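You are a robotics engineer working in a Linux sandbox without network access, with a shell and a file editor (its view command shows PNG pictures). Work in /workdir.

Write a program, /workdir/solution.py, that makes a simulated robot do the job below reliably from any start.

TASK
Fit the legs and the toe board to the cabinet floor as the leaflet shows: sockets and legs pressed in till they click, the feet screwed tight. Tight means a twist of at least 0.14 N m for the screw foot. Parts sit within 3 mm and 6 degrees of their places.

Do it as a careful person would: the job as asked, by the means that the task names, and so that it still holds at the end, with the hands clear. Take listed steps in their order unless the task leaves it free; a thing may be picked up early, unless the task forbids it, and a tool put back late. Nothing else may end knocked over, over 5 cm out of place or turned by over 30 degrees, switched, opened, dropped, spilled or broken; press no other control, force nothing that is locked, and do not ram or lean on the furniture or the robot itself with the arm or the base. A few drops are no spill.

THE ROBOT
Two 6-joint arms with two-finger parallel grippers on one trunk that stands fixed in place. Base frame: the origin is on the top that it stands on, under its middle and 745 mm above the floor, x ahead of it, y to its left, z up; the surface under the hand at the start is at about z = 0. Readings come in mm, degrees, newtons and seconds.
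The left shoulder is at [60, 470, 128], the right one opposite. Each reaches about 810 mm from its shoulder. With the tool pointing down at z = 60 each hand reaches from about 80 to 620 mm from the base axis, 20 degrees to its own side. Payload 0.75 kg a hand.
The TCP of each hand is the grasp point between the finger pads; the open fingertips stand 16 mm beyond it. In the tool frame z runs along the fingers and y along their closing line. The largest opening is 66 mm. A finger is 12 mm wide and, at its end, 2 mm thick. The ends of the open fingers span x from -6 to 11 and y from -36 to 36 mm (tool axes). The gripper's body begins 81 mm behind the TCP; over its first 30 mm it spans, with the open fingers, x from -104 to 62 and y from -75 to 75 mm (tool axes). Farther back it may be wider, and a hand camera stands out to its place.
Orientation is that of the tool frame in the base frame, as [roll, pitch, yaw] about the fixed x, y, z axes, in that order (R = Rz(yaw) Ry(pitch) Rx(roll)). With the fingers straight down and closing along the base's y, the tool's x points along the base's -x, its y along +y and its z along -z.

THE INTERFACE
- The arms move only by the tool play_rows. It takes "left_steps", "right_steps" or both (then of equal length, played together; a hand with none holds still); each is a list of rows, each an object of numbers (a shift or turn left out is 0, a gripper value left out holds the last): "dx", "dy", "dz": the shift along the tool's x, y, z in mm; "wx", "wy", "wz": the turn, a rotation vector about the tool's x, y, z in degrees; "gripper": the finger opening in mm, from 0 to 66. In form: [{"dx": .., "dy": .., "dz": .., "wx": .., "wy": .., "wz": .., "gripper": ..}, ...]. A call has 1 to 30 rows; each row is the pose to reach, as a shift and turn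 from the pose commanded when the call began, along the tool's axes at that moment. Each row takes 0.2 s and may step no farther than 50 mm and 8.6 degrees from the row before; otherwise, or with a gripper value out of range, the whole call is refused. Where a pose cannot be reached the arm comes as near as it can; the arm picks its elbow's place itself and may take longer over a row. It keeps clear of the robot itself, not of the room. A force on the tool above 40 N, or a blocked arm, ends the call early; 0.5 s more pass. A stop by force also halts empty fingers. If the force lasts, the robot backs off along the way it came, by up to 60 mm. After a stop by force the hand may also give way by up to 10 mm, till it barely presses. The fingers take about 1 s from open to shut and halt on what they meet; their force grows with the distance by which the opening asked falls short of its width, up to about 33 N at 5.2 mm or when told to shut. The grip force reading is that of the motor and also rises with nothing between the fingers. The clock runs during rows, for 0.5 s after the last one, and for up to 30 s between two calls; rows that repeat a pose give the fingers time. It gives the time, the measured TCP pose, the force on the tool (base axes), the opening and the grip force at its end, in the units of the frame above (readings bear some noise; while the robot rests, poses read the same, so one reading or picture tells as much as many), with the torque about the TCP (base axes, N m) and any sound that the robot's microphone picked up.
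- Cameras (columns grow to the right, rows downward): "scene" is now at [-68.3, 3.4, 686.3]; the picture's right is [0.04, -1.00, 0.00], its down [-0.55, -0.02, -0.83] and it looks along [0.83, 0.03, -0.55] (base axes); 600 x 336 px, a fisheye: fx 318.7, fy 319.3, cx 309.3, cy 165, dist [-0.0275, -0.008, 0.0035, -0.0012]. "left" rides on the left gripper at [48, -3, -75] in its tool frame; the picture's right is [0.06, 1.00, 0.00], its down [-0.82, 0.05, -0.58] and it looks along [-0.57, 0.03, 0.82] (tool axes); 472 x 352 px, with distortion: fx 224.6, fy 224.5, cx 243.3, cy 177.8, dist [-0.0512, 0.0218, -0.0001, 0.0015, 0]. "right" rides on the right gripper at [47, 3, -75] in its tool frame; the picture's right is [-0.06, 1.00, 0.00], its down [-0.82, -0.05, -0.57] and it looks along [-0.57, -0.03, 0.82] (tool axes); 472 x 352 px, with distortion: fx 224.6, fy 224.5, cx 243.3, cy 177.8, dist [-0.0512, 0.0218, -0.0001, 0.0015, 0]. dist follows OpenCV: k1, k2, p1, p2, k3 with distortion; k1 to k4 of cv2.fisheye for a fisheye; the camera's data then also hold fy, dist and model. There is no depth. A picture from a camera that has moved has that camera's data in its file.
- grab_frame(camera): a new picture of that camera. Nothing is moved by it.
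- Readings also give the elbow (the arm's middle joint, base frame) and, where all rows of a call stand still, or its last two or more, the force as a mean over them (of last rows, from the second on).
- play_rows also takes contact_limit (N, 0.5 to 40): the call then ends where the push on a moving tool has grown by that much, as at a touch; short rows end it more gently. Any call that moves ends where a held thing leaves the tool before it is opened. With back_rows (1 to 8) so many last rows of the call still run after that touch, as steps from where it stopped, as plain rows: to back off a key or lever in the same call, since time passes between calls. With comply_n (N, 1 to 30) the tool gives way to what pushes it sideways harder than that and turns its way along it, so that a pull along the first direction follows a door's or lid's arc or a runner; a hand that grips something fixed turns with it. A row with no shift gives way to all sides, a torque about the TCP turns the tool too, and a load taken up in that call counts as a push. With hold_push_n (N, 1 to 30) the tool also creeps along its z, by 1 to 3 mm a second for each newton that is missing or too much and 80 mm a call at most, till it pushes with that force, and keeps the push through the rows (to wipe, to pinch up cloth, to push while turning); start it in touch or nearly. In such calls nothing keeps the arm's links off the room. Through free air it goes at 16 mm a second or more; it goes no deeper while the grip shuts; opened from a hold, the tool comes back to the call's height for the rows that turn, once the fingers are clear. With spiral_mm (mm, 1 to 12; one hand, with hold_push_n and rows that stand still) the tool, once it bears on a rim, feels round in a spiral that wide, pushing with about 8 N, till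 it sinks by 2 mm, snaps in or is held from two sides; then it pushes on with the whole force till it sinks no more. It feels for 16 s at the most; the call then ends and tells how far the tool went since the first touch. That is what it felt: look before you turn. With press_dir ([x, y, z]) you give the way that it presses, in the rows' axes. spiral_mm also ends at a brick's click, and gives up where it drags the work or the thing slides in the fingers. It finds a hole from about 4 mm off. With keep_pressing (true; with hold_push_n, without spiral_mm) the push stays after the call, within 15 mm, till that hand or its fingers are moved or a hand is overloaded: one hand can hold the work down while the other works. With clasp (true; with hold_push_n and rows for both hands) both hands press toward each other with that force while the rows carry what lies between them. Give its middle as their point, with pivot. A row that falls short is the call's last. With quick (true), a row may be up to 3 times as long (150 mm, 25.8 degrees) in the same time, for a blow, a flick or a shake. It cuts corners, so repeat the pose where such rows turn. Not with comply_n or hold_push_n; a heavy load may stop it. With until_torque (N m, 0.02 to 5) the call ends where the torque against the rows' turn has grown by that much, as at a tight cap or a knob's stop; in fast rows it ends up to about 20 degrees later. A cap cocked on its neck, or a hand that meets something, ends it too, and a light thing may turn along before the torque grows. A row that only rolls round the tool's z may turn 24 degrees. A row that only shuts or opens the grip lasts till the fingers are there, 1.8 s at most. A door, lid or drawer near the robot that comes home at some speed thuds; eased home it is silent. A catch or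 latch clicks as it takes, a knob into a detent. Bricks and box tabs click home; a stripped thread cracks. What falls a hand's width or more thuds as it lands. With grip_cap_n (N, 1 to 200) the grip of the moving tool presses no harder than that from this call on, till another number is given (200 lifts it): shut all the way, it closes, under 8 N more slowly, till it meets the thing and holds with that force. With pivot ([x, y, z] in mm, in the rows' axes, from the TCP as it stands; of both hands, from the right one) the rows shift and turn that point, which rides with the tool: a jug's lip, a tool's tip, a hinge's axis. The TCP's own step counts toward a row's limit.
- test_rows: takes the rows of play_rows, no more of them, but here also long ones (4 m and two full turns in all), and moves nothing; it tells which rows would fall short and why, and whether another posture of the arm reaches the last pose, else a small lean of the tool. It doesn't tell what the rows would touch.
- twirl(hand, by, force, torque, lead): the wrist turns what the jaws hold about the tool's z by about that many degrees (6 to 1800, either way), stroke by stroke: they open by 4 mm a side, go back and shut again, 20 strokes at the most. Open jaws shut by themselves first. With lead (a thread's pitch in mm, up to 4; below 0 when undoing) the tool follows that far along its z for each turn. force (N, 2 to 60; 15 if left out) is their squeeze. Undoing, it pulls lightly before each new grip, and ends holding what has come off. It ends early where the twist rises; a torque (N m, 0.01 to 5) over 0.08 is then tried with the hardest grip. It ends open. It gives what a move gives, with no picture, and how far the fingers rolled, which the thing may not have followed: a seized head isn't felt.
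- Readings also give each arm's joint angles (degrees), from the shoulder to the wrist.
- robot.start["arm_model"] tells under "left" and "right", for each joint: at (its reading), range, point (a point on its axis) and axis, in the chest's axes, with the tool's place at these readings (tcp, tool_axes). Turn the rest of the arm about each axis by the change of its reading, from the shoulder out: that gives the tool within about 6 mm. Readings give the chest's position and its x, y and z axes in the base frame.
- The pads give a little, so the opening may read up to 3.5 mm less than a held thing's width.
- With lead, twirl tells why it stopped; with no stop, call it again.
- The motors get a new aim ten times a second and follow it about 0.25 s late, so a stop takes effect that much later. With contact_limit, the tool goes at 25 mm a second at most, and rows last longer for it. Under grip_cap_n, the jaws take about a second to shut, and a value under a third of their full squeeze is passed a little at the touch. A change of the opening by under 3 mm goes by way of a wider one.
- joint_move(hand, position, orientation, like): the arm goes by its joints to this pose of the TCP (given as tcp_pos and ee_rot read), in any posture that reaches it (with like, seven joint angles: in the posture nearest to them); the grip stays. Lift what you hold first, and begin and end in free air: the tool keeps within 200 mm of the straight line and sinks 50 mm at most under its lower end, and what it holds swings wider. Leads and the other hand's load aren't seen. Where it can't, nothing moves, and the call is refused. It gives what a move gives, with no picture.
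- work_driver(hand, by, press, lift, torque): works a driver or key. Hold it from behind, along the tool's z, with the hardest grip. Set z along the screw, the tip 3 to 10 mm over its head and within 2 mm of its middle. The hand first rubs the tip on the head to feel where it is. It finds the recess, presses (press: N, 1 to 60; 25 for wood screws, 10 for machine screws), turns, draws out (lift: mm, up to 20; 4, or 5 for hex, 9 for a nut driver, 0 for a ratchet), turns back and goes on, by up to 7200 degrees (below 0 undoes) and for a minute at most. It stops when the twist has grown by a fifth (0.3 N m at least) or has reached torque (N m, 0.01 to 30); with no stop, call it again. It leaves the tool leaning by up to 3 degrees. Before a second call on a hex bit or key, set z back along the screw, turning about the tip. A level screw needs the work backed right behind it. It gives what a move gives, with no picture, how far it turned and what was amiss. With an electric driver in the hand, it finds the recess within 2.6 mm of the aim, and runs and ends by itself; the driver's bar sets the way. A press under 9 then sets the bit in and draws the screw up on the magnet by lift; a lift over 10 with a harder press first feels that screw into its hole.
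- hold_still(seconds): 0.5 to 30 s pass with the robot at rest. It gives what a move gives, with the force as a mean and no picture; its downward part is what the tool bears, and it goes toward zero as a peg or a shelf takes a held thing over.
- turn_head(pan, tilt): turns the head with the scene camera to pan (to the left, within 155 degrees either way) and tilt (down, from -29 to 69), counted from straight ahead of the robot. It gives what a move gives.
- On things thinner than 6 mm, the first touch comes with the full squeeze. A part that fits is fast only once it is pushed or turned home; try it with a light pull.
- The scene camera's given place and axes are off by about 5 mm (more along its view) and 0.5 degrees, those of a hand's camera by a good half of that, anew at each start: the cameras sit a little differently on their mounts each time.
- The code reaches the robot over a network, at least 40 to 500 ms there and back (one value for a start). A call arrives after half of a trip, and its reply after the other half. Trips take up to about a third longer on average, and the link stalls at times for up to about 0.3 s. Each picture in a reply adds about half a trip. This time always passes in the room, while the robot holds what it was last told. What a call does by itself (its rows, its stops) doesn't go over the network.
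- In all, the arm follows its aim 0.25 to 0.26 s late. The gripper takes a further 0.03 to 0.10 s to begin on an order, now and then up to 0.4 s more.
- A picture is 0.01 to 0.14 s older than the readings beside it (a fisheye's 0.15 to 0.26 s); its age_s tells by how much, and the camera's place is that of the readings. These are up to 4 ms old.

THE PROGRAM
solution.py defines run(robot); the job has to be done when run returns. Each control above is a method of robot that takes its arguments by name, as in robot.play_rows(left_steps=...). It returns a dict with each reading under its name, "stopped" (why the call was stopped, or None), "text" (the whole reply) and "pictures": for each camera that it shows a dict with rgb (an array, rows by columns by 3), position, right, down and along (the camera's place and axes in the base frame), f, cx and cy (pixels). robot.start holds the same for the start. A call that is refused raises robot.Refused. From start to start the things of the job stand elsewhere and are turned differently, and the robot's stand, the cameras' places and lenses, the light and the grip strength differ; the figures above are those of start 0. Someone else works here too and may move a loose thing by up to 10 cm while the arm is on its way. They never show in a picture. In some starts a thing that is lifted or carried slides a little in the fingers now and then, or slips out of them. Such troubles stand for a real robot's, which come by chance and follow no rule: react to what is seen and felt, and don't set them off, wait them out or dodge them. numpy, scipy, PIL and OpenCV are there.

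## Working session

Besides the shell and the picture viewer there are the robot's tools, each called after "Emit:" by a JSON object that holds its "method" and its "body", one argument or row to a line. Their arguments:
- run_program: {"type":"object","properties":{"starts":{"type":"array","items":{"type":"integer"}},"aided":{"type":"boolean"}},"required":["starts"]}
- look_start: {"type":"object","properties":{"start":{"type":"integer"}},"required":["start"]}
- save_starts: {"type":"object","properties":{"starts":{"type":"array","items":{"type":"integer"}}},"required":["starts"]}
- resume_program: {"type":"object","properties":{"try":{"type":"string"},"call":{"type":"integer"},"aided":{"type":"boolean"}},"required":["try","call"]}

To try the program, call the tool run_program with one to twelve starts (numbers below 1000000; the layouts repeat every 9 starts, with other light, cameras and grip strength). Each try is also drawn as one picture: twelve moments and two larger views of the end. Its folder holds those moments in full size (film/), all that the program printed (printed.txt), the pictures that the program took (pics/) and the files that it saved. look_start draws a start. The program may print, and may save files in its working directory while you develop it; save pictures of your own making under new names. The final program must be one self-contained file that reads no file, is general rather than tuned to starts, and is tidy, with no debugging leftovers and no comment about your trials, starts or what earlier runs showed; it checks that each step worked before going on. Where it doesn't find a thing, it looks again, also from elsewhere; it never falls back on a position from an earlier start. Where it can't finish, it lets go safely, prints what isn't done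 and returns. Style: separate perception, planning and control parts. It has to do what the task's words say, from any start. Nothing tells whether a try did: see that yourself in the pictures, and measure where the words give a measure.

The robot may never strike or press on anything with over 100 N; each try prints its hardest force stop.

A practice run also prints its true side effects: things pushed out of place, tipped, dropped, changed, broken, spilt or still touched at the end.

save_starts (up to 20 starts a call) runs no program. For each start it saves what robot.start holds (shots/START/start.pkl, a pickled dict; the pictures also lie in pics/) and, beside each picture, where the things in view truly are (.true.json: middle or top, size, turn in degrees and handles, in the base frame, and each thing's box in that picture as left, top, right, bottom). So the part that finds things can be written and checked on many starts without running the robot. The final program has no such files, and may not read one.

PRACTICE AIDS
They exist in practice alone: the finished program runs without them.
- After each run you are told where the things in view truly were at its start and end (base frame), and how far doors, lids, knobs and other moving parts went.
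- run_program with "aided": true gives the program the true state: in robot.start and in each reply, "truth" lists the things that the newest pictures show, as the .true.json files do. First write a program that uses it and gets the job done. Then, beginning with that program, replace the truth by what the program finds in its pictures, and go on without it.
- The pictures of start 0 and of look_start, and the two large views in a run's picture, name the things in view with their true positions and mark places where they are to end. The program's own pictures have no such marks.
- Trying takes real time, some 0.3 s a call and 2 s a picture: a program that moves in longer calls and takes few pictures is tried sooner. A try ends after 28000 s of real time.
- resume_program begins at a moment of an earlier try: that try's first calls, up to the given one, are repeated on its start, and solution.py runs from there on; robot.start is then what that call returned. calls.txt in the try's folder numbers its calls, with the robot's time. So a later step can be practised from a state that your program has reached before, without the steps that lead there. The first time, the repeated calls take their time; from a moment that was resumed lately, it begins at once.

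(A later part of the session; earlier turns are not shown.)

Emit:
{"method": "run_program", "body": {
  "starts": [0,1,2,6,8,5],
  "aided": true
}}

```text
start 0: the program ran to its end; ended at 402 s after 214 calls; force stops 0; side effects: none; picture: runs/014_start0/film.png
truly, at the start (base frame, mm): toe clip middle [439.0, -150.0, 31.0], turned 90.0 degrees; toe clip middle [439.0, -235.0, 31.0], turned 90.0 degrees; short toe board middle [520.0, 435.0, 52.0], turned 180.0 degrees; leg socket middle [635.0, -150.0, 33.0], turned 90.0 degrees; cabinet leg middle [637.0, 280.0, 46.0], turned 90.0 degrees; screw foot middle [637.0, 358.0, 32.0], turned 90.0 degrees; leg socket middle [550.0, -150.0, 33.0], turned 90.0 degrees; cabinet leg middle [559.0, 280.0, 46.0], turned 90.0 degrees; screw foot middle [559.0, 358.0, 32.0], turned 90.0 degrees; leg socket middle [635.0, -235.0, 33.0], turned 90.0 degrees; cabinet leg middle [481.0, 280.0, 46.0], turned 90.0 degrees; screw foot middle [481.0, 358.0, 32.0], turned 90.0 degrees; leg socket middle [550.0, -235.0, 33.0], turned 90.0 degrees; cabinet leg middle [403.0, 280.0, 46.0], turned 90.0 degrees; screw foot middle [403.0, 358.0, 32.0], turned 90.0 degrees; legs leaflet middle [174.0, 25.0, 133.0], turned 90.0 degrees
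truly, at the end (base frame, mm): toe clip middle [465.0, -24.0, 50.0], turned 42.0 degrees; toe clip middle [439.0, -235.0, 31.0], turned 90.0 degrees; short toe board middle [520.0, 435.0, 52.0], turned 180.0 degrees; leg socket middle [635.0, -150.0, 33.0], turned 90.0 degrees; cabinet leg middle [475.0, -35.0, 69.0], turned 155.0 degrees; screw foot middle [476.0, -35.0, 102.0], turned 60.0 degrees; leg socket middle [475.0, -35.0, 38.0], turned -166.0 degrees; cabinet leg middle [559.0, 280.0, 46.0], turned 90.0 degrees; screw foot middle [559.0, 358.0, 32.0], turned 90.0 degrees; leg socket middle [635.0, -235.0, 33.0], turned 90.0 degrees; cabinet leg middle [481.0, 280.0, 46.0], turned 90.0 degrees; screw foot middle [481.0, 358.0, 32.0], turned 90.0 degrees; leg socket middle [550.0, -235.0, 33.0], turned 90.0 degrees; cabinet leg middle [403.0, 280.0, 46.0], turned 90.0 degrees; screw foot middle [403.0, 358.0, 32.0], turned 90.0 degrees
 sweep> miss [ 0.6 -0.   0.6] M [ 0.05 -0.22 -0.14] F [-8.1 -6.  -0.2] 
 175   341   settle> [ 0.6 -0.   0.6]
 177   344   bear> 24 miss [-0.5  1.5  0.4] z 0.0 F [ 6.   4.1 32.7] w 45.6 []
 178   348   sweep> miss [0.1 0.1 0.5] M [0.31 0.1  0.38] F [-4.5 -7.6 22.3] 
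 181   351  stroke> [42. 74. 17. 57.] push 24 stop False miss [0.7 0.6 0.8] [][('cli', [460.0, -30.0, 49.0], 70.0, 0), ('leg', [474.0, -35.0, 68.0], -106.0, 0), ('foo', [474.0, -35.0, 102.0], 158.0, 0), ('soc', [474.0, -35.0, 38.0], -67.0, 0)]
 182   354  sweep> miss [0.4 0.2 1.8] M [ 0.04 -0.23 -0.12] F [-9.  -6.5 -0.3] 
 182   354   settle> [0.4 0.2 1.8]
 184   357   bear> 24 miss [-0.2  1.5  1.9] z 0.0 F [ 2.6  1.2 31.4] w 45.2 []
 185   362   sweep> miss [0.3 0.2 1.9] M [0.39 0.04 0.35] F [-4.4 -7.3 23.1] 
 188   365  stroke> [42. 74. 17. 57.] push 24 stop False miss [0.4 0.4 2.2] [][('cli', [461.0, -28.0, 49.0], 64.0, 0), ('leg', [474.0, -35.0, 68.0], -163.0, 0), ('foo', [474.0, -35.0, 102.0], 101.0, 0), ('soc', [474.0, -35.0, 38.0], -124.0, 0)]
 189   368  sweep> miss [0.3 0.3 1. ] M [ 0.04 -0.22 -0.12] F [-9.1 -5.2 -0.5] 
 189   368   settle> [0.3 0.3 1. ]
 191   371   bear> 24 miss [-0.4  1.4  0.3] z 0.0 F [-0.1  0.8 27.3] w 44.5 []
 192   374   sweep> miss [-1.3 -0.6  0.9] M [ 0.1  -0.26 -0.2 ] F [-2.5 -1.5  0. ] stopped in row 7 (right hand): the torque grew by the amount asked; the commanded pose is now the measured one
 195   376  stroke> [42. 74. 17. 22.] push 24 stop True miss [-0.6  1.1  4.1] [][('cli', [460.0, -28.0, 49.0], 62.0, 1), ('leg', [474.0, -36.0, 69.0], 175.0, 1), ('foo', [473.0, -36.0, 102.0], 79.0, 1), ('soc', [474.0, -35.0, 38.0], -146.0, 1)]
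 197   378  look> r [ 0.4  0.4  0.3 -0.   0.   0.1] sup 0.95/434 foot [473.5 -36.4 104.8] lean [-0.6  0.2] sup 0.88/108 est-true [ 0.5 -0.4  0.4] true [473.0, -36.0, 102.0] y79.0 t1
 198   378 look> r [ 0.  0.  0. -0.  0.  0.] sup 0.94/434 
 198   378 adjust foot [473.5 -36.4 104.8] lean [-0.6  0.2]
 199   380  resync> True
 201   382  look> r [ 0.2  0.1  0.2 -0.  -0.  -0. ] sup 0.84/611 foot [473.2 -36.8 105.2] lean [-0.9  0.7] sup 0.92/119 est-true [ 0.3 -0.9  0.8] true [473.0, -36.0, 102.0] y79.0 t1
 203   385   settle> [ 0.5 -0.6 -0.1]
 204   387  clasp> w 45.2 miss [ 0.9 -0.4 -0.5]
 209   393  settle> [ 1.2 -0.5 -0.3]
 213   397  look> r [-0.3  0.1 -0.1 -0.   0.1  0. ] sup 0.89/542 foot [476.2 -35.7 105.1] lean [0.6 1.1] sup 0.94/117 est-true [ 0.2 -0.7  0.7] true [476.0, -35.0, 102.0] y60.0 t1
cpu 11 time 402.3 calls 214

start 1: the program ran to its end; ended at 344 s after 176 calls; force stops 0; side effects: none; picture: runs/014_start1/film.png
truly, at the start (base frame, mm): toe clip middle [439.0, -150.0, 31.0], turned 90.0 degrees; toe clip middle [439.0, -235.0, 31.0], turned 90.0 degrees; short toe board middle [520.0, 435.0, 52.0], turned 180.0 degrees; leg socket middle [635.0, -150.0, 33.0], turned 90.0 degrees; cabinet leg middle [637.0, 280.0, 46.0], turned 90.0 degrees; screw foot middle [637.0, 358.0, 32.0], turned 90.0 degrees; leg socket middle [550.0, -150.0, 33.0], turned 90.0 degrees; cabinet leg middle [559.0, 280.0, 46.0], turned 90.0 degrees; screw foot middle [559.0, 358.0, 32.0], turned 90.0 degrees; leg socket middle [635.0, -235.0, 33.0], turned 90.0 degrees; cabinet leg middle [481.0, 280.0, 46.0], turned 90.0 degrees; screw foot middle [481.0, 358.0, 32.0], turned 90.0 degrees; leg socket middle [550.0, -235.0, 33.0], turned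 90.0 degrees; cabinet leg middle [403.0, 280.0, 46.0], turned 90.0 degrees; screw foot middle [403.0, 358.0, 32.0], turned 90.0 degrees; legs leaflet middle [176.0, 58.0, 133.0], turned 93.0 degrees
truly, at the end (base frame, mm): toe clip middle [460.0, 175.0, 49.0], turned 88.0 degrees; toe clip middle [439.0, -235.0, 31.0], turned 90.0 degrees; short toe board middle [520.0, 435.0, 52.0], turned 180.0 degrees; leg socket middle [635.0, -150.0, 33.0], turned 90.0 degrees; cabinet leg middle [637.0, 280.0, 46.0], turned 90.0 degrees; screw foot middle [637.0, 358.0, 32.0], turned 90.0 degrees; leg socket middle [550.0, -150.0, 33.0], turned 90.0 degrees; cabinet leg middle [559.0, 280.0, 46.0], turned 90.0 degrees; screw foot middle [559.0, 358.0, 32.0], turned 90.0 degrees; leg socket middle [635.0, -235.0, 33.0], turned 90.0 degrees; cabinet leg middle [475.0, 175.0, 68.0], turned 37.0 degrees; screw foot middle [475.0, 175.0, 102.0], turned -53.0 degrees; leg socket middle [475.0, 175.0, 38.0], turned 45.0 degrees; cabinet leg middle [403.0, 280.0, 46.0], turned 90.0 degrees; screw foot middle [403.0, 358.0, 32.0], turned 90.0 degrees
.0, 0), ('leg', [475.0, 175.0, 68.0], 109.0, 0), ('foo', [475.0, 175.0, 106.0], 91.0, 0), ('soc', [475.0, 175.0, 38.0], 117.0, 0)]
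 146   281  sweep> miss [ 0.5  0.1 -0.3] M [ 0.1   0.22 -0.02] F [12.5 -9.4  1.4] 
 146   281   settle> [ 0.5  0.1 -0.3]
 149   293   sweep> miss [ 0.1  0.5 -2.6] M [0.21 0.05 0.09] F [10.3 -8.2  0.1] 
 151   294  stroke> [   0.  126. -199.  325.] push 0 stop False miss [ 0.1  0.5 -2.5] [][('cli', [460.0, 175.0, 49.0], 91.0, 0), ('leg', [475.0, 175.0, 68.0], 109.0, 0), ('foo', [475.0, 175.0, 103.0], 126.0, 0), ('soc', [475.0, 175.0, 38.0], 117.0, 0)]
 153   304  sweep> miss [-0.7  0.6  0.1] M [-0.21 -0.16  0.  ] F [ 0.2 -1.5 -3.8] 
 153   304   settle> [-0.7  0.6  0.1]
 155   310   sweep> miss [ 0.1  0.7 -0.6] M [0.14 0.1  0.07] F [-6.3  4.4 -0.4] 
 157   311  stroke> [  0. 126.  14. 111.] push 0 stop False miss [ 0.4  0.4 -0.3] [][('cli', [459.0, 175.0, 49.0], 89.0, 0), ('leg', [475.0, 175.0, 68.0], 86.0, 0), ('foo', [475.0, 175.0, 102.0], 15.0, 0), ('soc', [475.0, 175.0, 38.0], 94.0, 0)]
 158   313  sweep> miss [ 0.9  0.1 -0.1] M [-0.01  0.02  0.01] F [-6.8  4.6 -0.5] 
 158   313   settle> [ 0.9  0.1 -0.1]
 160   316   bear> 12 miss [0.8 0.4 0.8] z 0.0 F [ 2.2 -1.5 18.7] w 44.8 []
 161   322   sweep> miss [-0.3  0.1  0.7] M [-0.19  0.    0.19] F [ 6.  -4.2  7.6] 
 164   325  stroke> [  0.  -8. -65.  56.] push 12 stop False miss [0.3 0.2 0.8] [][('cli', [460.0, 175.0, 49.0], 89.0, 0), ('leg', [475.0, 175.0, 68.0], 43.0, 0), ('foo', [475.0, 175.0, 102.0], -40.0, 0), ('soc', [475.0, 175.0, 38.0], 52.0, 0)]
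 165   328  sweep> miss [-1.8  0.  -0.8] M [0.04 0.1  0.03] F [ 12.9 -10.3   1.3] 
 165   328   settle> [-1.8  0.  -0.8]
 167   331   bear> 16 miss [-1.5  0.4 -1.3] z 0.0 F [-2.1  1.4 18.9] w 45.1 []
 168   333   sweep> miss [-0.7  0.4 -1. ] M [ 0.11  0.07 -0.1 ] F [ 5.7 -4.9  5.1] stopped in row 5 (left hand): the torque grew by the amount asked; the commanded pose is now the measured one
 171   336  stroke> [  0.  -8. -65.  13.] push 16 stop True miss [ 0.4 -0.4  2.4] [][('cli', [460.0, 175.0, 49.0], 88.0, 0), ('leg', [475.0, 175.0, 68.0], 37.0, 0), ('foo', [475.0, 175.0, 102.0], -53.0, 0), ('soc', [475.0, 175.0, 38.0], 45.0, 0)]
 173   338  look> l [-0.4 -0.3  0.3  0.1  0.1  0.1] sup 0.91/596 foot [475.2 174.9 105. ] lean [-0.2  0.1] sup 0.97/121 est-true [ 0.2 -0.1  0.6] true [475.0, 175.0, 102.0] y-53.0 t0
 174   338 look> l [-0.  -0.   0.1  0.   0.   0. ] sup 0.91/597 
 175   340 resync> True
cpu 17 time 344.4 calls 176

start 2: the program ran to its end; ended at 487 s after 236 calls; force stops 0; side effects: none; picture: runs/014_start2/film.png
truly, at the start (base frame, mm): toe clip middle [439.0, -150.0, 31.0], turned 90.0 degrees; toe clip middle [439.0, -235.0, 31.0], turned 90.0 degrees; short toe board middle [520.0, 435.0, 52.0], turned 180.0 degrees; leg socket middle [635.0, -150.0, 33.0], turned 90.0 degrees; cabinet leg middle [637.0, 280.0, 46.0], turned 90.0 degrees; screw foot middle [637.0, 358.0, 32.0], turned 90.0 degrees; leg socket middle [550.0, -150.0, 33.0], turned 90.0 degrees; cabinet leg middle [559.0, 280.0, 46.0], turned 90.0 degrees; screw foot middle [559.0, 358.0, 32.0], turned 90.0 degrees; leg socket middle [635.0, -235.0, 33.0], turned 90.0 degrees; cabinet leg middle [481.0, 280.0, 46.0], turned 90.0 degrees; screw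 foot middle [481.0, 358.0, 32.0], turned 90.0 degrees; leg socket middle [550.0, -235.0, 33.0], turned 90.0 degrees; cabinet leg middle [403.0, 280.0, 46.0], turned 90.0 degrees; screw foot middle [403.0, 358.0, 32.0], turned 90.0 degrees; legs leaflet middle [177.0, 20.0, 133.0], turned 89.0 degrees
truly, at the end (base frame, mm): toe clip middle [439.0, -150.0, 31.0], turned 90.0 degrees; toe clip middle [439.0, -235.0, 31.0], turned 90.0 degrees; short toe board middle [520.0, 435.0, 52.0], turned 180.0 degrees; leg socket middle [635.0, -150.0, 33.0], turned 90.0 degrees; cabinet leg middle [637.0, 280.0, 46.0], turned 90.0 degrees; screw foot middle [637.0, 358.0, 32.0], turned 90.0 degrees; leg socket middle [550.0, -150.0, 33.0], turned 90.0 degrees; cabinet leg middle [604.0, -35.0, 68.0], turned -8.0 degrees; screw foot middle [559.0, 358.0, 32.0], turned 90.0 degrees; leg socket middle [604.0, -35.0, 38.0], turned 101.0 degrees; cabinet leg middle [481.0, 280.0, 46.0], turned 90.0 degrees; screw foot middle [481.0, 358.0, 32.0], turned 90.0 degrees; leg socket middle [550.0, -235.0, 33.0], turned 90.0 degrees; cabinet leg middle [403.0, 280.0, 46.0], turned 90.0 degrees; screw foot middle [604.0, -35.0, 102.0], turned 63.0 degrees; cabinet floor panel middle [520.0, 70.0, 21.0], turned 90.0 degrees
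.0, 0)]
 213   439  sweep> miss [1.1 0.5 2. ] M [-0.12  0.05  0.15] F [0.1 0.3 2.2] 
 213   439   settle> [1.1 0.5 2. ]
 215   442   bear> 24 miss [0.6 0.4 2. ] z 0.0 F [11.5  5.7 30. ] w 45.6 ['snap']
 216   447   sweep> miss [ 1.4 -1.1  2.1] M [ 0.32 -0.07  0.38] F [ -7.9 -11.6  23.8] 
 219   451  stroke> [54. 68. 10. 57.] push 24 stop False miss [2.2 0.9 2.6] ['snap'][('leg', [605.0, -35.0, 68.0], 107.0, 0), ('soc', [605.0, -35.0, 38.0], -145.0, 0), ('foo', [605.0, -35.0, 102.0], 178.0, 0)]
 220   454  sweep> miss [-0.9  1.2  0.2] M [-0.03 -0.16 -0.1 ] F [-14.7  -7.8  -0.5] 
 220   454   settle> [-0.9  1.2  0.2]
 222   457   bear> 24 miss [0.2 0.3 0.8] z 0.0 F [ 2.6  1.1 27.2] w 45.2 ['snap']
 223   464   sweep> miss [ 0.9 -1.3  0.9] M [ 0.36 -0.1   0.31] F [ -6.7 -10.6  22.5] 
 226   467  stroke> [54. 68. 10. 57.] push 24 stop False miss [ 0.7 -0.1  0.4] ['snap'][('leg', [604.0, -35.0, 68.0], 50.0, 0), ('soc', [604.0, -35.0, 38.0], 158.0, 0), ('foo', [604.0, -35.0, 102.0], 121.0, 0)]
 227   470  sweep> miss [ 0.8 -0.6  0.8] M [ 0.09 -0.08 -0.14] F [-15.   -7.2  -1.2] 
 227   470   settle> [ 0.8 -0.6  0.8]
 229   474   bear> 24 miss [0.6 0.5 1.5] z 0.0 F [14.   8.  31.3] w 44.5 ['snap']
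 230   478   sweep> miss [ 1.1 -0.8  1.7] M [ 0.47 -0.21  0.4 ] F [-6.4 -9.7 22.4] 
 233   481  stroke> [54. 68. 10. 57.] push 24 stop False miss [0.3 0.4 0.8] ['snap'][('leg', [604.0, -35.0, 68.0], -8.0, 0), ('soc', [604.0, -35.0, 38.0], 101.0, 0), ('foo', [604.0, -35.0, 102.0], 63.0, 0)]
 234   484  sweep> miss [-0.1  1.2  2. ] M [-0.02 -0.14 -0.12] F [-13.   -7.9   0.5] 
 236   486  look> r [ 0.   0.1  0.1  0.1  0.  -0. ] sup 0.73/275 foot [604.2 -36.  104.6] lean [-0.4  0. ] sup 0.74/108 est-true [ 0.2 -1.   0.2] true [604.0, -35.0, 102.0] y63.0 t0
 236   486 !! screw Trouble the foot is not tight
Traceback (most recent call last):
  File "solution.py", line 1806, in run
    main(rec)
    ~~~~^^^^^
  File "solution.py", line 1888, in main
    job.run(plans[start_no()])
    ~~~~~~~^^^^^^^^^^^^^^^^^^^
  File "solution.py", line 1749, in run
    self.tighten(hole)
    ~~~~~~~~~~~~^^^^^^
  File "solution.py", line 1729, in tighten
    arm, foot = worker.screw(hole), scene.fitted["foot", hole]
                ~~~~~~~~~~~~^^^^^^
  File "solution.py", line 1834, in g
    try: r = f(s, *a, **k)
             ~^^^^^^^^^^^^
  File "solution.py", line 1680, in screw
    raise Trouble("the foot is not tight")
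<run_path>.Trouble: the foot is not tight

cpu 10 time 486.4 calls 236

start 6: the program ran to its end; ended at 54 s after 27 calls; force stops 0; side effects: none; picture: runs/014_start6/film.png
truly, at the start (base frame, mm): toe clip middle [439.0, -150.0, 31.0], turned 90.0 degrees; toe clip middle [439.0, -235.0, 31.0], turned 90.0 degrees; short toe board middle [520.0, 435.0, 52.0], turned -180.0 degrees; leg socket middle [635.0, -150.0, 33.0], turned 90.0 degrees; cabinet leg middle [637.0, 280.0, 46.0], turned 90.0 degrees; screw foot middle [637.0, 358.0, 32.0], turned 90.0 degrees; leg socket middle [550.0, -150.0, 33.0], turned 90.0 degrees; cabinet leg middle [559.0, 280.0, 46.0], turned 90.0 degrees; screw foot middle [559.0, 358.0, 32.0], turned 90.0 degrees; leg socket middle [635.0, -235.0, 33.0], turned 90.0 degrees; cabinet leg middle [481.0, 280.0, 46.0], turned 90.0 degrees; screw foot middle [481.0, 358.0, 32.0], turned 90.0 degrees; leg socket middle [550.0, -235.0, 33.0], turned 90.0 degrees; cabinet leg middle [403.0, 280.0, 46.0], turned 90.0 degrees; screw foot middle [403.0, 358.0, 32.0], turned 90.0 degrees; legs leaflet middle [179.0, 187.0, 133.0], turned 88.0 degrees
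truly, at the end (base frame, mm): toe clip middle [439.0, -150.0, 31.0], turned 90.0 degrees; toe clip middle [439.0, -235.0, 31.0], turned 90.0 degrees; short toe board middle [520.0, 435.0, 52.0], turned -180.0 degrees; leg socket middle [635.0, -150.0, 33.0], turned 90.0 degrees; cabinet leg middle [637.0, 280.0, 46.0], turned 90.0 degrees; screw foot middle [637.0, 358.0, 32.0], turned 90.0 degrees; leg socket middle [550.0, -150.0, 33.0], turned 90.0 degrees; cabinet leg middle [559.0, 280.0, 46.0], turned 90.0 degrees; screw foot middle [559.0, 358.0, 32.0], turned 90.0 degrees; cabinet leg middle [481.0, 280.0, 46.0], turned 90.0 degrees; screw foot middle [481.0, 358.0, 32.0], turned 90.0 degrees; leg socket middle [550.0, -235.0, 33.0], turned 90.0 degrees; cabinet leg middle [403.0, 280.0, 46.0], turned 90.0 degrees; screw foot middle [403.0, 358.0, 32.0], turned 90.0 degrees; cabinet floor panel middle [520.0, 70.0, 21.0], turned 90.0 degrees; legs jig board middle [520.0, 70.0, 21.0], turned 90.0 degrees
   1     1  resync> True
   3     5  resync> True
  10    14 survey> [522.  76.  30.] easel [array([181.6, 240.7,   0. ])] missing {}
  12    21  look> l [ 4.5  2.6 -1.  -1.8 -0.4 -1.8] sup 0.81/419 
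  14    25  look> l [ 1.3  2.7  0.2  0.1 -0.1  0. ] sup 0.96/208 
  16    30  look> l [-1.  -2.3 -0.4 -0.2  0.2 -0. ] sup 0.89/360 
  18    34  look> l [-0.8  0.2  0.5 -0.1  0.  -0. ] sup 0.95/256 
  18    34 calibrate> [-2.69 -0.3   2.25 -0.02 -0.18  0.04]
  21    43  look> r [ 5.9 -6.  -1.7 -2.3  3.5  3.6] sup 0.87/489 
  23    47  look> r [-0.5  0.7 -0.2 -0.9 -0.  -0.2] sup 0.98/309 
  25    51  look> r [ 0.6  2.9 -0.3  0.   0.2  0.2] sup 0.86/374 
  27    54  look> r [ 0.1  0.2 -0.8  0.1  0.1  0. ] sup 0.96/246 
  27    54 calibrate> [-0.28 -1.1   2.76  0.19 -0.08 -0.1 ]
  27    54 install ==== socket 2
  27    54 !! install Trouble no way to bring a socket to its place
Traceback (most recent call last):
  File "solution.py", line 1806, in run
    main(rec)
    ~~~~^^^^^
  File "solution.py", line 1888, in main
    job.run(plans[start_no()])
    ~~~~~~~^^^^^^^^^^^^^^^^^^^
  File "solution.py", line 1747, in run
    self.install(kind, hole)
    ~~~~~~~~~~~~^^^^^^^^^^^^
  File "solution.py", line 1834, in g
    try: r = f(s, *a, **k)
             ~^^^^^^^^^^^^
  File "solution.py", line 1718, in install
    raise Trouble(f"no way to bring a {kind} to its place")
<run_path>.Trouble: no way to bring a socket to its place

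cpu 7 time 53.6 calls 27

start 8: the program ran to its end; ended at 418 s after 203 calls; force stops 0; side effects: none; picture: runs/014_start8/film.png
truly, at the start (base frame, mm): toe clip middle [439.0, -150.0, 31.0], turned 90.0 degrees; toe clip middle [439.0, -235.0, 31.0], turned 90.0 degrees; short toe board middle [520.0, 435.0, 52.0], turned 180.0 degrees; leg socket middle [635.0, -150.0, 33.0], turned 90.0 degrees; cabinet leg middle [637.0, 280.0, 46.0], turned 90.0 degrees; screw foot middle [637.0, 358.0, 32.0], turned 90.0 degrees; leg socket middle [550.0, -150.0, 33.0], turned 90.0 degrees; cabinet leg middle [559.0, 280.0, 46.0], turned 90.0 degrees; screw foot middle [559.0, 358.0, 32.0], turned 90.0 degrees; leg socket middle [635.0, -235.0, 33.0], turned 90.0 degrees; cabinet leg middle [481.0, 280.0, 46.0], turned 90.0 degrees; screw foot middle [481.0, 358.0, 32.0], turned 90.0 degrees; leg socket middle [550.0, -235.0, 33.0], turned 90.0 degrees; cabinet leg middle [403.0, 280.0, 46.0], turned 90.0 degrees; screw foot middle [403.0, 358.0, 32.0], turned 90.0 degrees
truly, at the end (base frame, mm): toe clip middle [439.0, -150.0, 31.0], turned 90.0 degrees; toe clip middle [439.0, -235.0, 31.0], turned 90.0 degrees; short toe board middle [520.0, 435.0, 52.0], turned 180.0 degrees; leg socket middle [604.0, -35.0, 37.0], turned 103.0 degrees; cabinet leg middle [637.0, 280.0, 46.0], turned 90.0 degrees; screw foot middle [637.0, 358.0, 32.0], turned 90.0 degrees; leg socket middle [550.0, -150.0, 33.0], turned 90.0 degrees; cabinet leg middle [559.0, 280.0, 46.0], turned 90.0 degrees; screw foot middle [559.0, 358.0, 32.0], turned 90.0 degrees; leg socket middle [635.0, -235.0, 33.0], turned 90.0 degrees; cabinet leg middle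 [481.0, 280.0, 46.0], turned 90.0 degrees; screw foot middle [481.0, 358.0, 32.0], turned 90.0 degrees; leg socket middle [550.0, -235.0, 33.0], turned 90.0 degrees; cabinet leg middle [604.0, -35.0, 68.0], turned -6.0 degrees; screw foot middle [604.0, -35.0, 102.0], turned 4.0 degrees; cabinet floor panel middle [519.0, 70.0, 21.0], turned 90.0 degrees
173.0, 0)]
 180   369  sweep> miss [0.3 0.5 0.7] M [-0.02 -0.17 -0.11] F [-9.5 -5.4  0.3] 
 180   369   settle> [0.3 0.5 0.7]
 182   372   bear> 24 miss [1.  1.1 0. ] z 0.0 F [ 5.6  2.3 26.9] w 44.9 ['snap']
 183   378   sweep> miss [0.3 0.3 0.6] M [ 0.42 -0.16  0.32] F [-6.5 -9.4 23. ] 
 186   382  stroke> [54. 67. 10. 57.] push 24 stop False miss [1.1 0.4 2.2] ['snap'][('soc', [605.0, -35.0, 37.0], -145.0, 0), ('leg', [605.0, -35.0, 68.0], 107.0, 0), ('foo', [605.0, -35.0, 102.0], 116.0, 0)]
 187   385  sweep> miss [ 0.2  0.1 -0.5] M [ 0.03 -0.2  -0.15] F [-13.3  -7.   -0.5] 
 187   385   settle> [ 0.2  0.1 -0.5]
 189   388   bear> 24 miss [ 0.6  0.3 -0.5] z 0.0 F [ 4.9  3.2 27.3] w 44.9 ['snap']
 190   395   sweep> miss [-0.1 -0.5 -0.1] M [ 0.37 -0.16  0.29] F [-5.9 -8.5 22.3] 
 193   398  stroke> [54. 67. 10. 57.] push 24 stop False miss [0.2 0.  0.4] ['snap'][('soc', [604.0, -35.0, 38.0], 159.0, 0), ('leg', [604.0, -35.0, 68.0], 50.0, 0), ('foo', [604.0, -35.0, 102.0], 60.0, 0)]
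 194   401  sweep> miss [ 0.3 -0.4 -0.1] M [-0.03 -0.21 -0.15] F [-14.2  -7.7  -0.5] 
 194   401   settle> [ 0.3 -0.4 -0.1]
 196   404   bear> 24 miss [1.1 0.6 0.3] z 0.0 F [ 6.8  3.9 28.8] w 45.1 ['snap']
 197   410   sweep> miss [ 0.3 -0.4  0.7] M [ 0.4  -0.1   0.37] F [ -7.4 -10.8  23.3] 
 200   413  stroke> [54. 67. 10. 57.] push 24 stop False miss [ 0.7 -0.3  1.9] ['snap'][('soc', [604.0, -35.0, 37.0], 103.0, 0), ('leg', [604.0, -35.0, 68.0], -6.0, 0), ('foo', [604.0, -35.0, 102.0], 4.0, 0)]
 201   416  sweep> miss [ 0.3 -0.2 -0.1] M [-0.02 -0.21 -0.16] F [-13.1  -7.    0.2] 
 203   417  look> r [ 0.4  0.1  0.2  0.  -0.  -0. ] sup 0.86/280 foot [604.2 -35.7 104. ] lean [-0.2 -0.1] sup 0.76/102 est-true [ 0.2 -0.7 -0.4] true [604.0, -35.0, 102.0] y4.0 t0
 203   417 !! screw Trouble the foot is not tight
Traceback (most recent call last):
  File "solution.py", line 1806, in run
    main(rec)
    ~~~~^^^^^
  File "solution.py", line 1888, in main
    job.run(plans[start_no()])
    ~~~~~~~^^^^^^^^^^^^^^^^^^^
  File "solution.py", line 1749, in run
    self.tighten(hole)
    ~~~~~~~~~~~~^^^^^^
  File "solution.py", line 1729, in tighten
    arm, foot = worker.screw(hole), scene.fitted["foot", hole]
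                ~~~~~~~~~~~~^^^^^^
  File "solution.py", line 1834, in g
    try: r = f(s, *a, **k)
             ~^^^^^^^^^^^^
  File "solution.py", line 1680, in screw
    raise Trouble("the foot is not tight")
<run_path>.Trouble: the foot is not tight

cpu 10 time 417.4 calls 203

start 5: the program ran to its end; ended at 167 s after 94 calls; force stops 0; side effects: none; picture: runs/014_start5/film.png
truly, at the start (base frame, mm): toe clip middle [439.0, -150.0, 31.0], turned 90.0 degrees; toe clip middle [439.0, -235.0, 31.0], turned 90.0 degrees; short toe board middle [520.0, 435.0, 52.0], turned 180.0 degrees; leg socket middle [635.0, -150.0, 33.0], turned 90.0 degrees; cabinet leg middle [637.0, 280.0, 46.0], turned 90.0 degrees; screw foot middle [637.0, 358.0, 32.0], turned 90.0 degrees; leg socket middle [550.0, -150.0, 33.0], turned 90.0 degrees; cabinet leg middle [559.0, 280.0, 46.0], turned 90.0 degrees; screw foot middle [559.0, 358.0, 32.0], turned 90.0 degrees; leg socket middle [635.0, -235.0, 33.0], turned 90.0 degrees; cabinet leg middle [481.0, 280.0, 46.0], turned 90.0 degrees; screw foot middle [481.0, 358.0, 32.0], turned 90.0 degrees; leg socket middle [550.0, -235.0, 33.0], turned 90.0 degrees; cabinet leg middle [403.0, 280.0, 46.0], turned 90.0 degrees; screw foot middle [403.0, 358.0, 32.0], turned 90.0 degrees; legs leaflet middle [170.0, 123.0, 133.0], turned 93.0 degrees
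truly, at the end (base frame, mm): toe clip middle [439.0, -150.0, 31.0], turned 90.0 degrees; toe clip middle [439.0, -235.0, 31.0], turned 90.0 degrees; short toe board middle [520.0, 435.0, 52.0], turned 180.0 degrees; leg socket middle [635.0, -150.0, 33.0], turned 90.0 degrees; cabinet leg middle [514.0, -54.0, 46.0], turned -13.0 degrees; screw foot middle [637.0, 358.0, 32.0], turned 90.0 degrees; leg socket middle [475.0, 175.0, 38.0], turned 106.0 degrees; leg socket middle [635.0, -235.0, 33.0], turned 90.0 degrees; cabinet leg middle [481.0, 280.0, 46.0], turned 90.0 degrees; leg socket middle [475.0, -35.0, 38.0], turned 110.0 degrees; cabinet leg middle [403.0, 280.0, 46.0], turned 90.0 degrees; screw foot middle [403.0, 358.0, 32.0], turned 90.0 degrees; cabinet floor panel middle [520.0, 70.0, 21.0], turned 90.0 degrees; legs jig board middle [520.0, 70.0, 21.0], turned 90.0 degrees; legs leaflet middle [170.0, 123.0, 133.0], turned 93.0 degrees
rue [550.0, -235.0, 33.0] y90.0 t0
  72   127    settle> [ 0.1 -0.2 -1.2]
  73   128   clasp> w 40.9 miss [ 0.1 -0.6 -2.4]
  74   130  put_in [475. -35.  30.] tilt 12 daz 3
  76   133   look> r [ 0.1  0.1  0.3  0.   0.  -0. ] sup 0.93/433 socket [474.3 -32.4  57.3] lean [-0.5 -0.6] sup 0.70/89 est-true [ 0.2 -0.5 -0.2] true [474.0, -32.0, 65.0] y110.0 t1
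  77   135   settle> [ 0.7 -0.4 -1.2]
  78   136   bear> 2 miss [ 0.4 -0.4  1.3] z 36.3 F [-11.  -10.4   4.6] w 40.9 []
  79   138   bear> 3 miss [1.1 0.7 4.8] z 34.8 F [ 3.3  5.  13.5] w 40.9 []
  80   139   bear> 8 miss [2.5 1.9 4.1] z 34.1 F [ 8.1  7.7 16.5] w 40.9 []
  81   141   bear> 14 miss [ 2.2  1.2 -1.3] z 28.7 F [-0.7 -0.3 14.5] w 40.9 ['snap']
  82   142   bear> 20 miss [ 2.   0.6 -2.2] z 27.8 F [ 1.7  1.7 19. ] w 40.9 ['snap']
  86   147   look> r [-0.2  0.1  0.2 -0.   0.   0. ] sup 0.93/462 socket [475.  -35.2  30. ] lean [0.1 0. ] sup 0.73/104 est-true [ 0.  -0.2 -0.5] true [475.0, -35.0, 38.0] y110.0 t0
  86   147 install> ok
  86   147 install ==== leg 1
  87   153  pick left leg [636.3 280.2  12. ] lean [0. 0.] tilt 30 daz 8
  89   157   look> l [ 0.2  1.2  1.2  0.2 -0.1 -0. ] sup 0.72/264 leg [636.9 280.1  11.9] lean [-0.  0.] sup 0.57/155 est-true [-0.1  0.1 -0.1] true [637.0, 280.0, 46.0] y90.0 t0
  91   160    settle> [0.1 0.2 0.2]
  92   161   clasp> w 31.0 miss [ 0.1  0.7 -1. ]
  93   163  put_in [475. -35.  34.] tilt 30 daz 11
  94   167  !! put_in Trouble the left arm stopped in row 15 (left hand): the held thing left the tool; the commanded pose is now the measured one
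         ~^^^^^^^^^^^^
  File "solution.py", line 1610, in put_in
    self.start_in(arm, target, hosts)
    ~~~~~~~~~~~~~^^^^^^^^^^^^^^^^^^^^
  File "solution.py", line 1571, in start_in
    self.go(arm, shifted(target, (handling.entry + HOVER) * UP) @ inverse(arm.hold))
    ~~~~~~~^^^^^^^^^^^^^^^^^^^^^^^^^^^^^^^^^^^^^^^^^^^^^^^^^^^^^^^^^^^^^^^^^^^^^^^^^
  File "solution.py", line 1408, in go
    arm.follow([*path[:-1], *last], opening, rest=2)
    ~~~~~~~~~~^^^^^^^^^^^^^^^^^^^^^^^^^^^^^^^^^^^^^^
  File "solution.py", line 1292, in follow
    self.send(aims[1:] + aims[-1:] * rest, grip, **options)
    ~~~~~~~~~^^^^^^^^^^^^^^^^^^^^^^^^^^^^^^^^^^^^^^^^^^^^^^
  File "solution.py", line 1276, in send
    raise Trouble(f"the {self.hand} arm {self.stopped}")
<run_path>.Trouble: the left arm stopped in row 15 (left hand): the held thing left the tool; the commanded pose is now the measured one

cpu 10 time 166.7 calls 94
```

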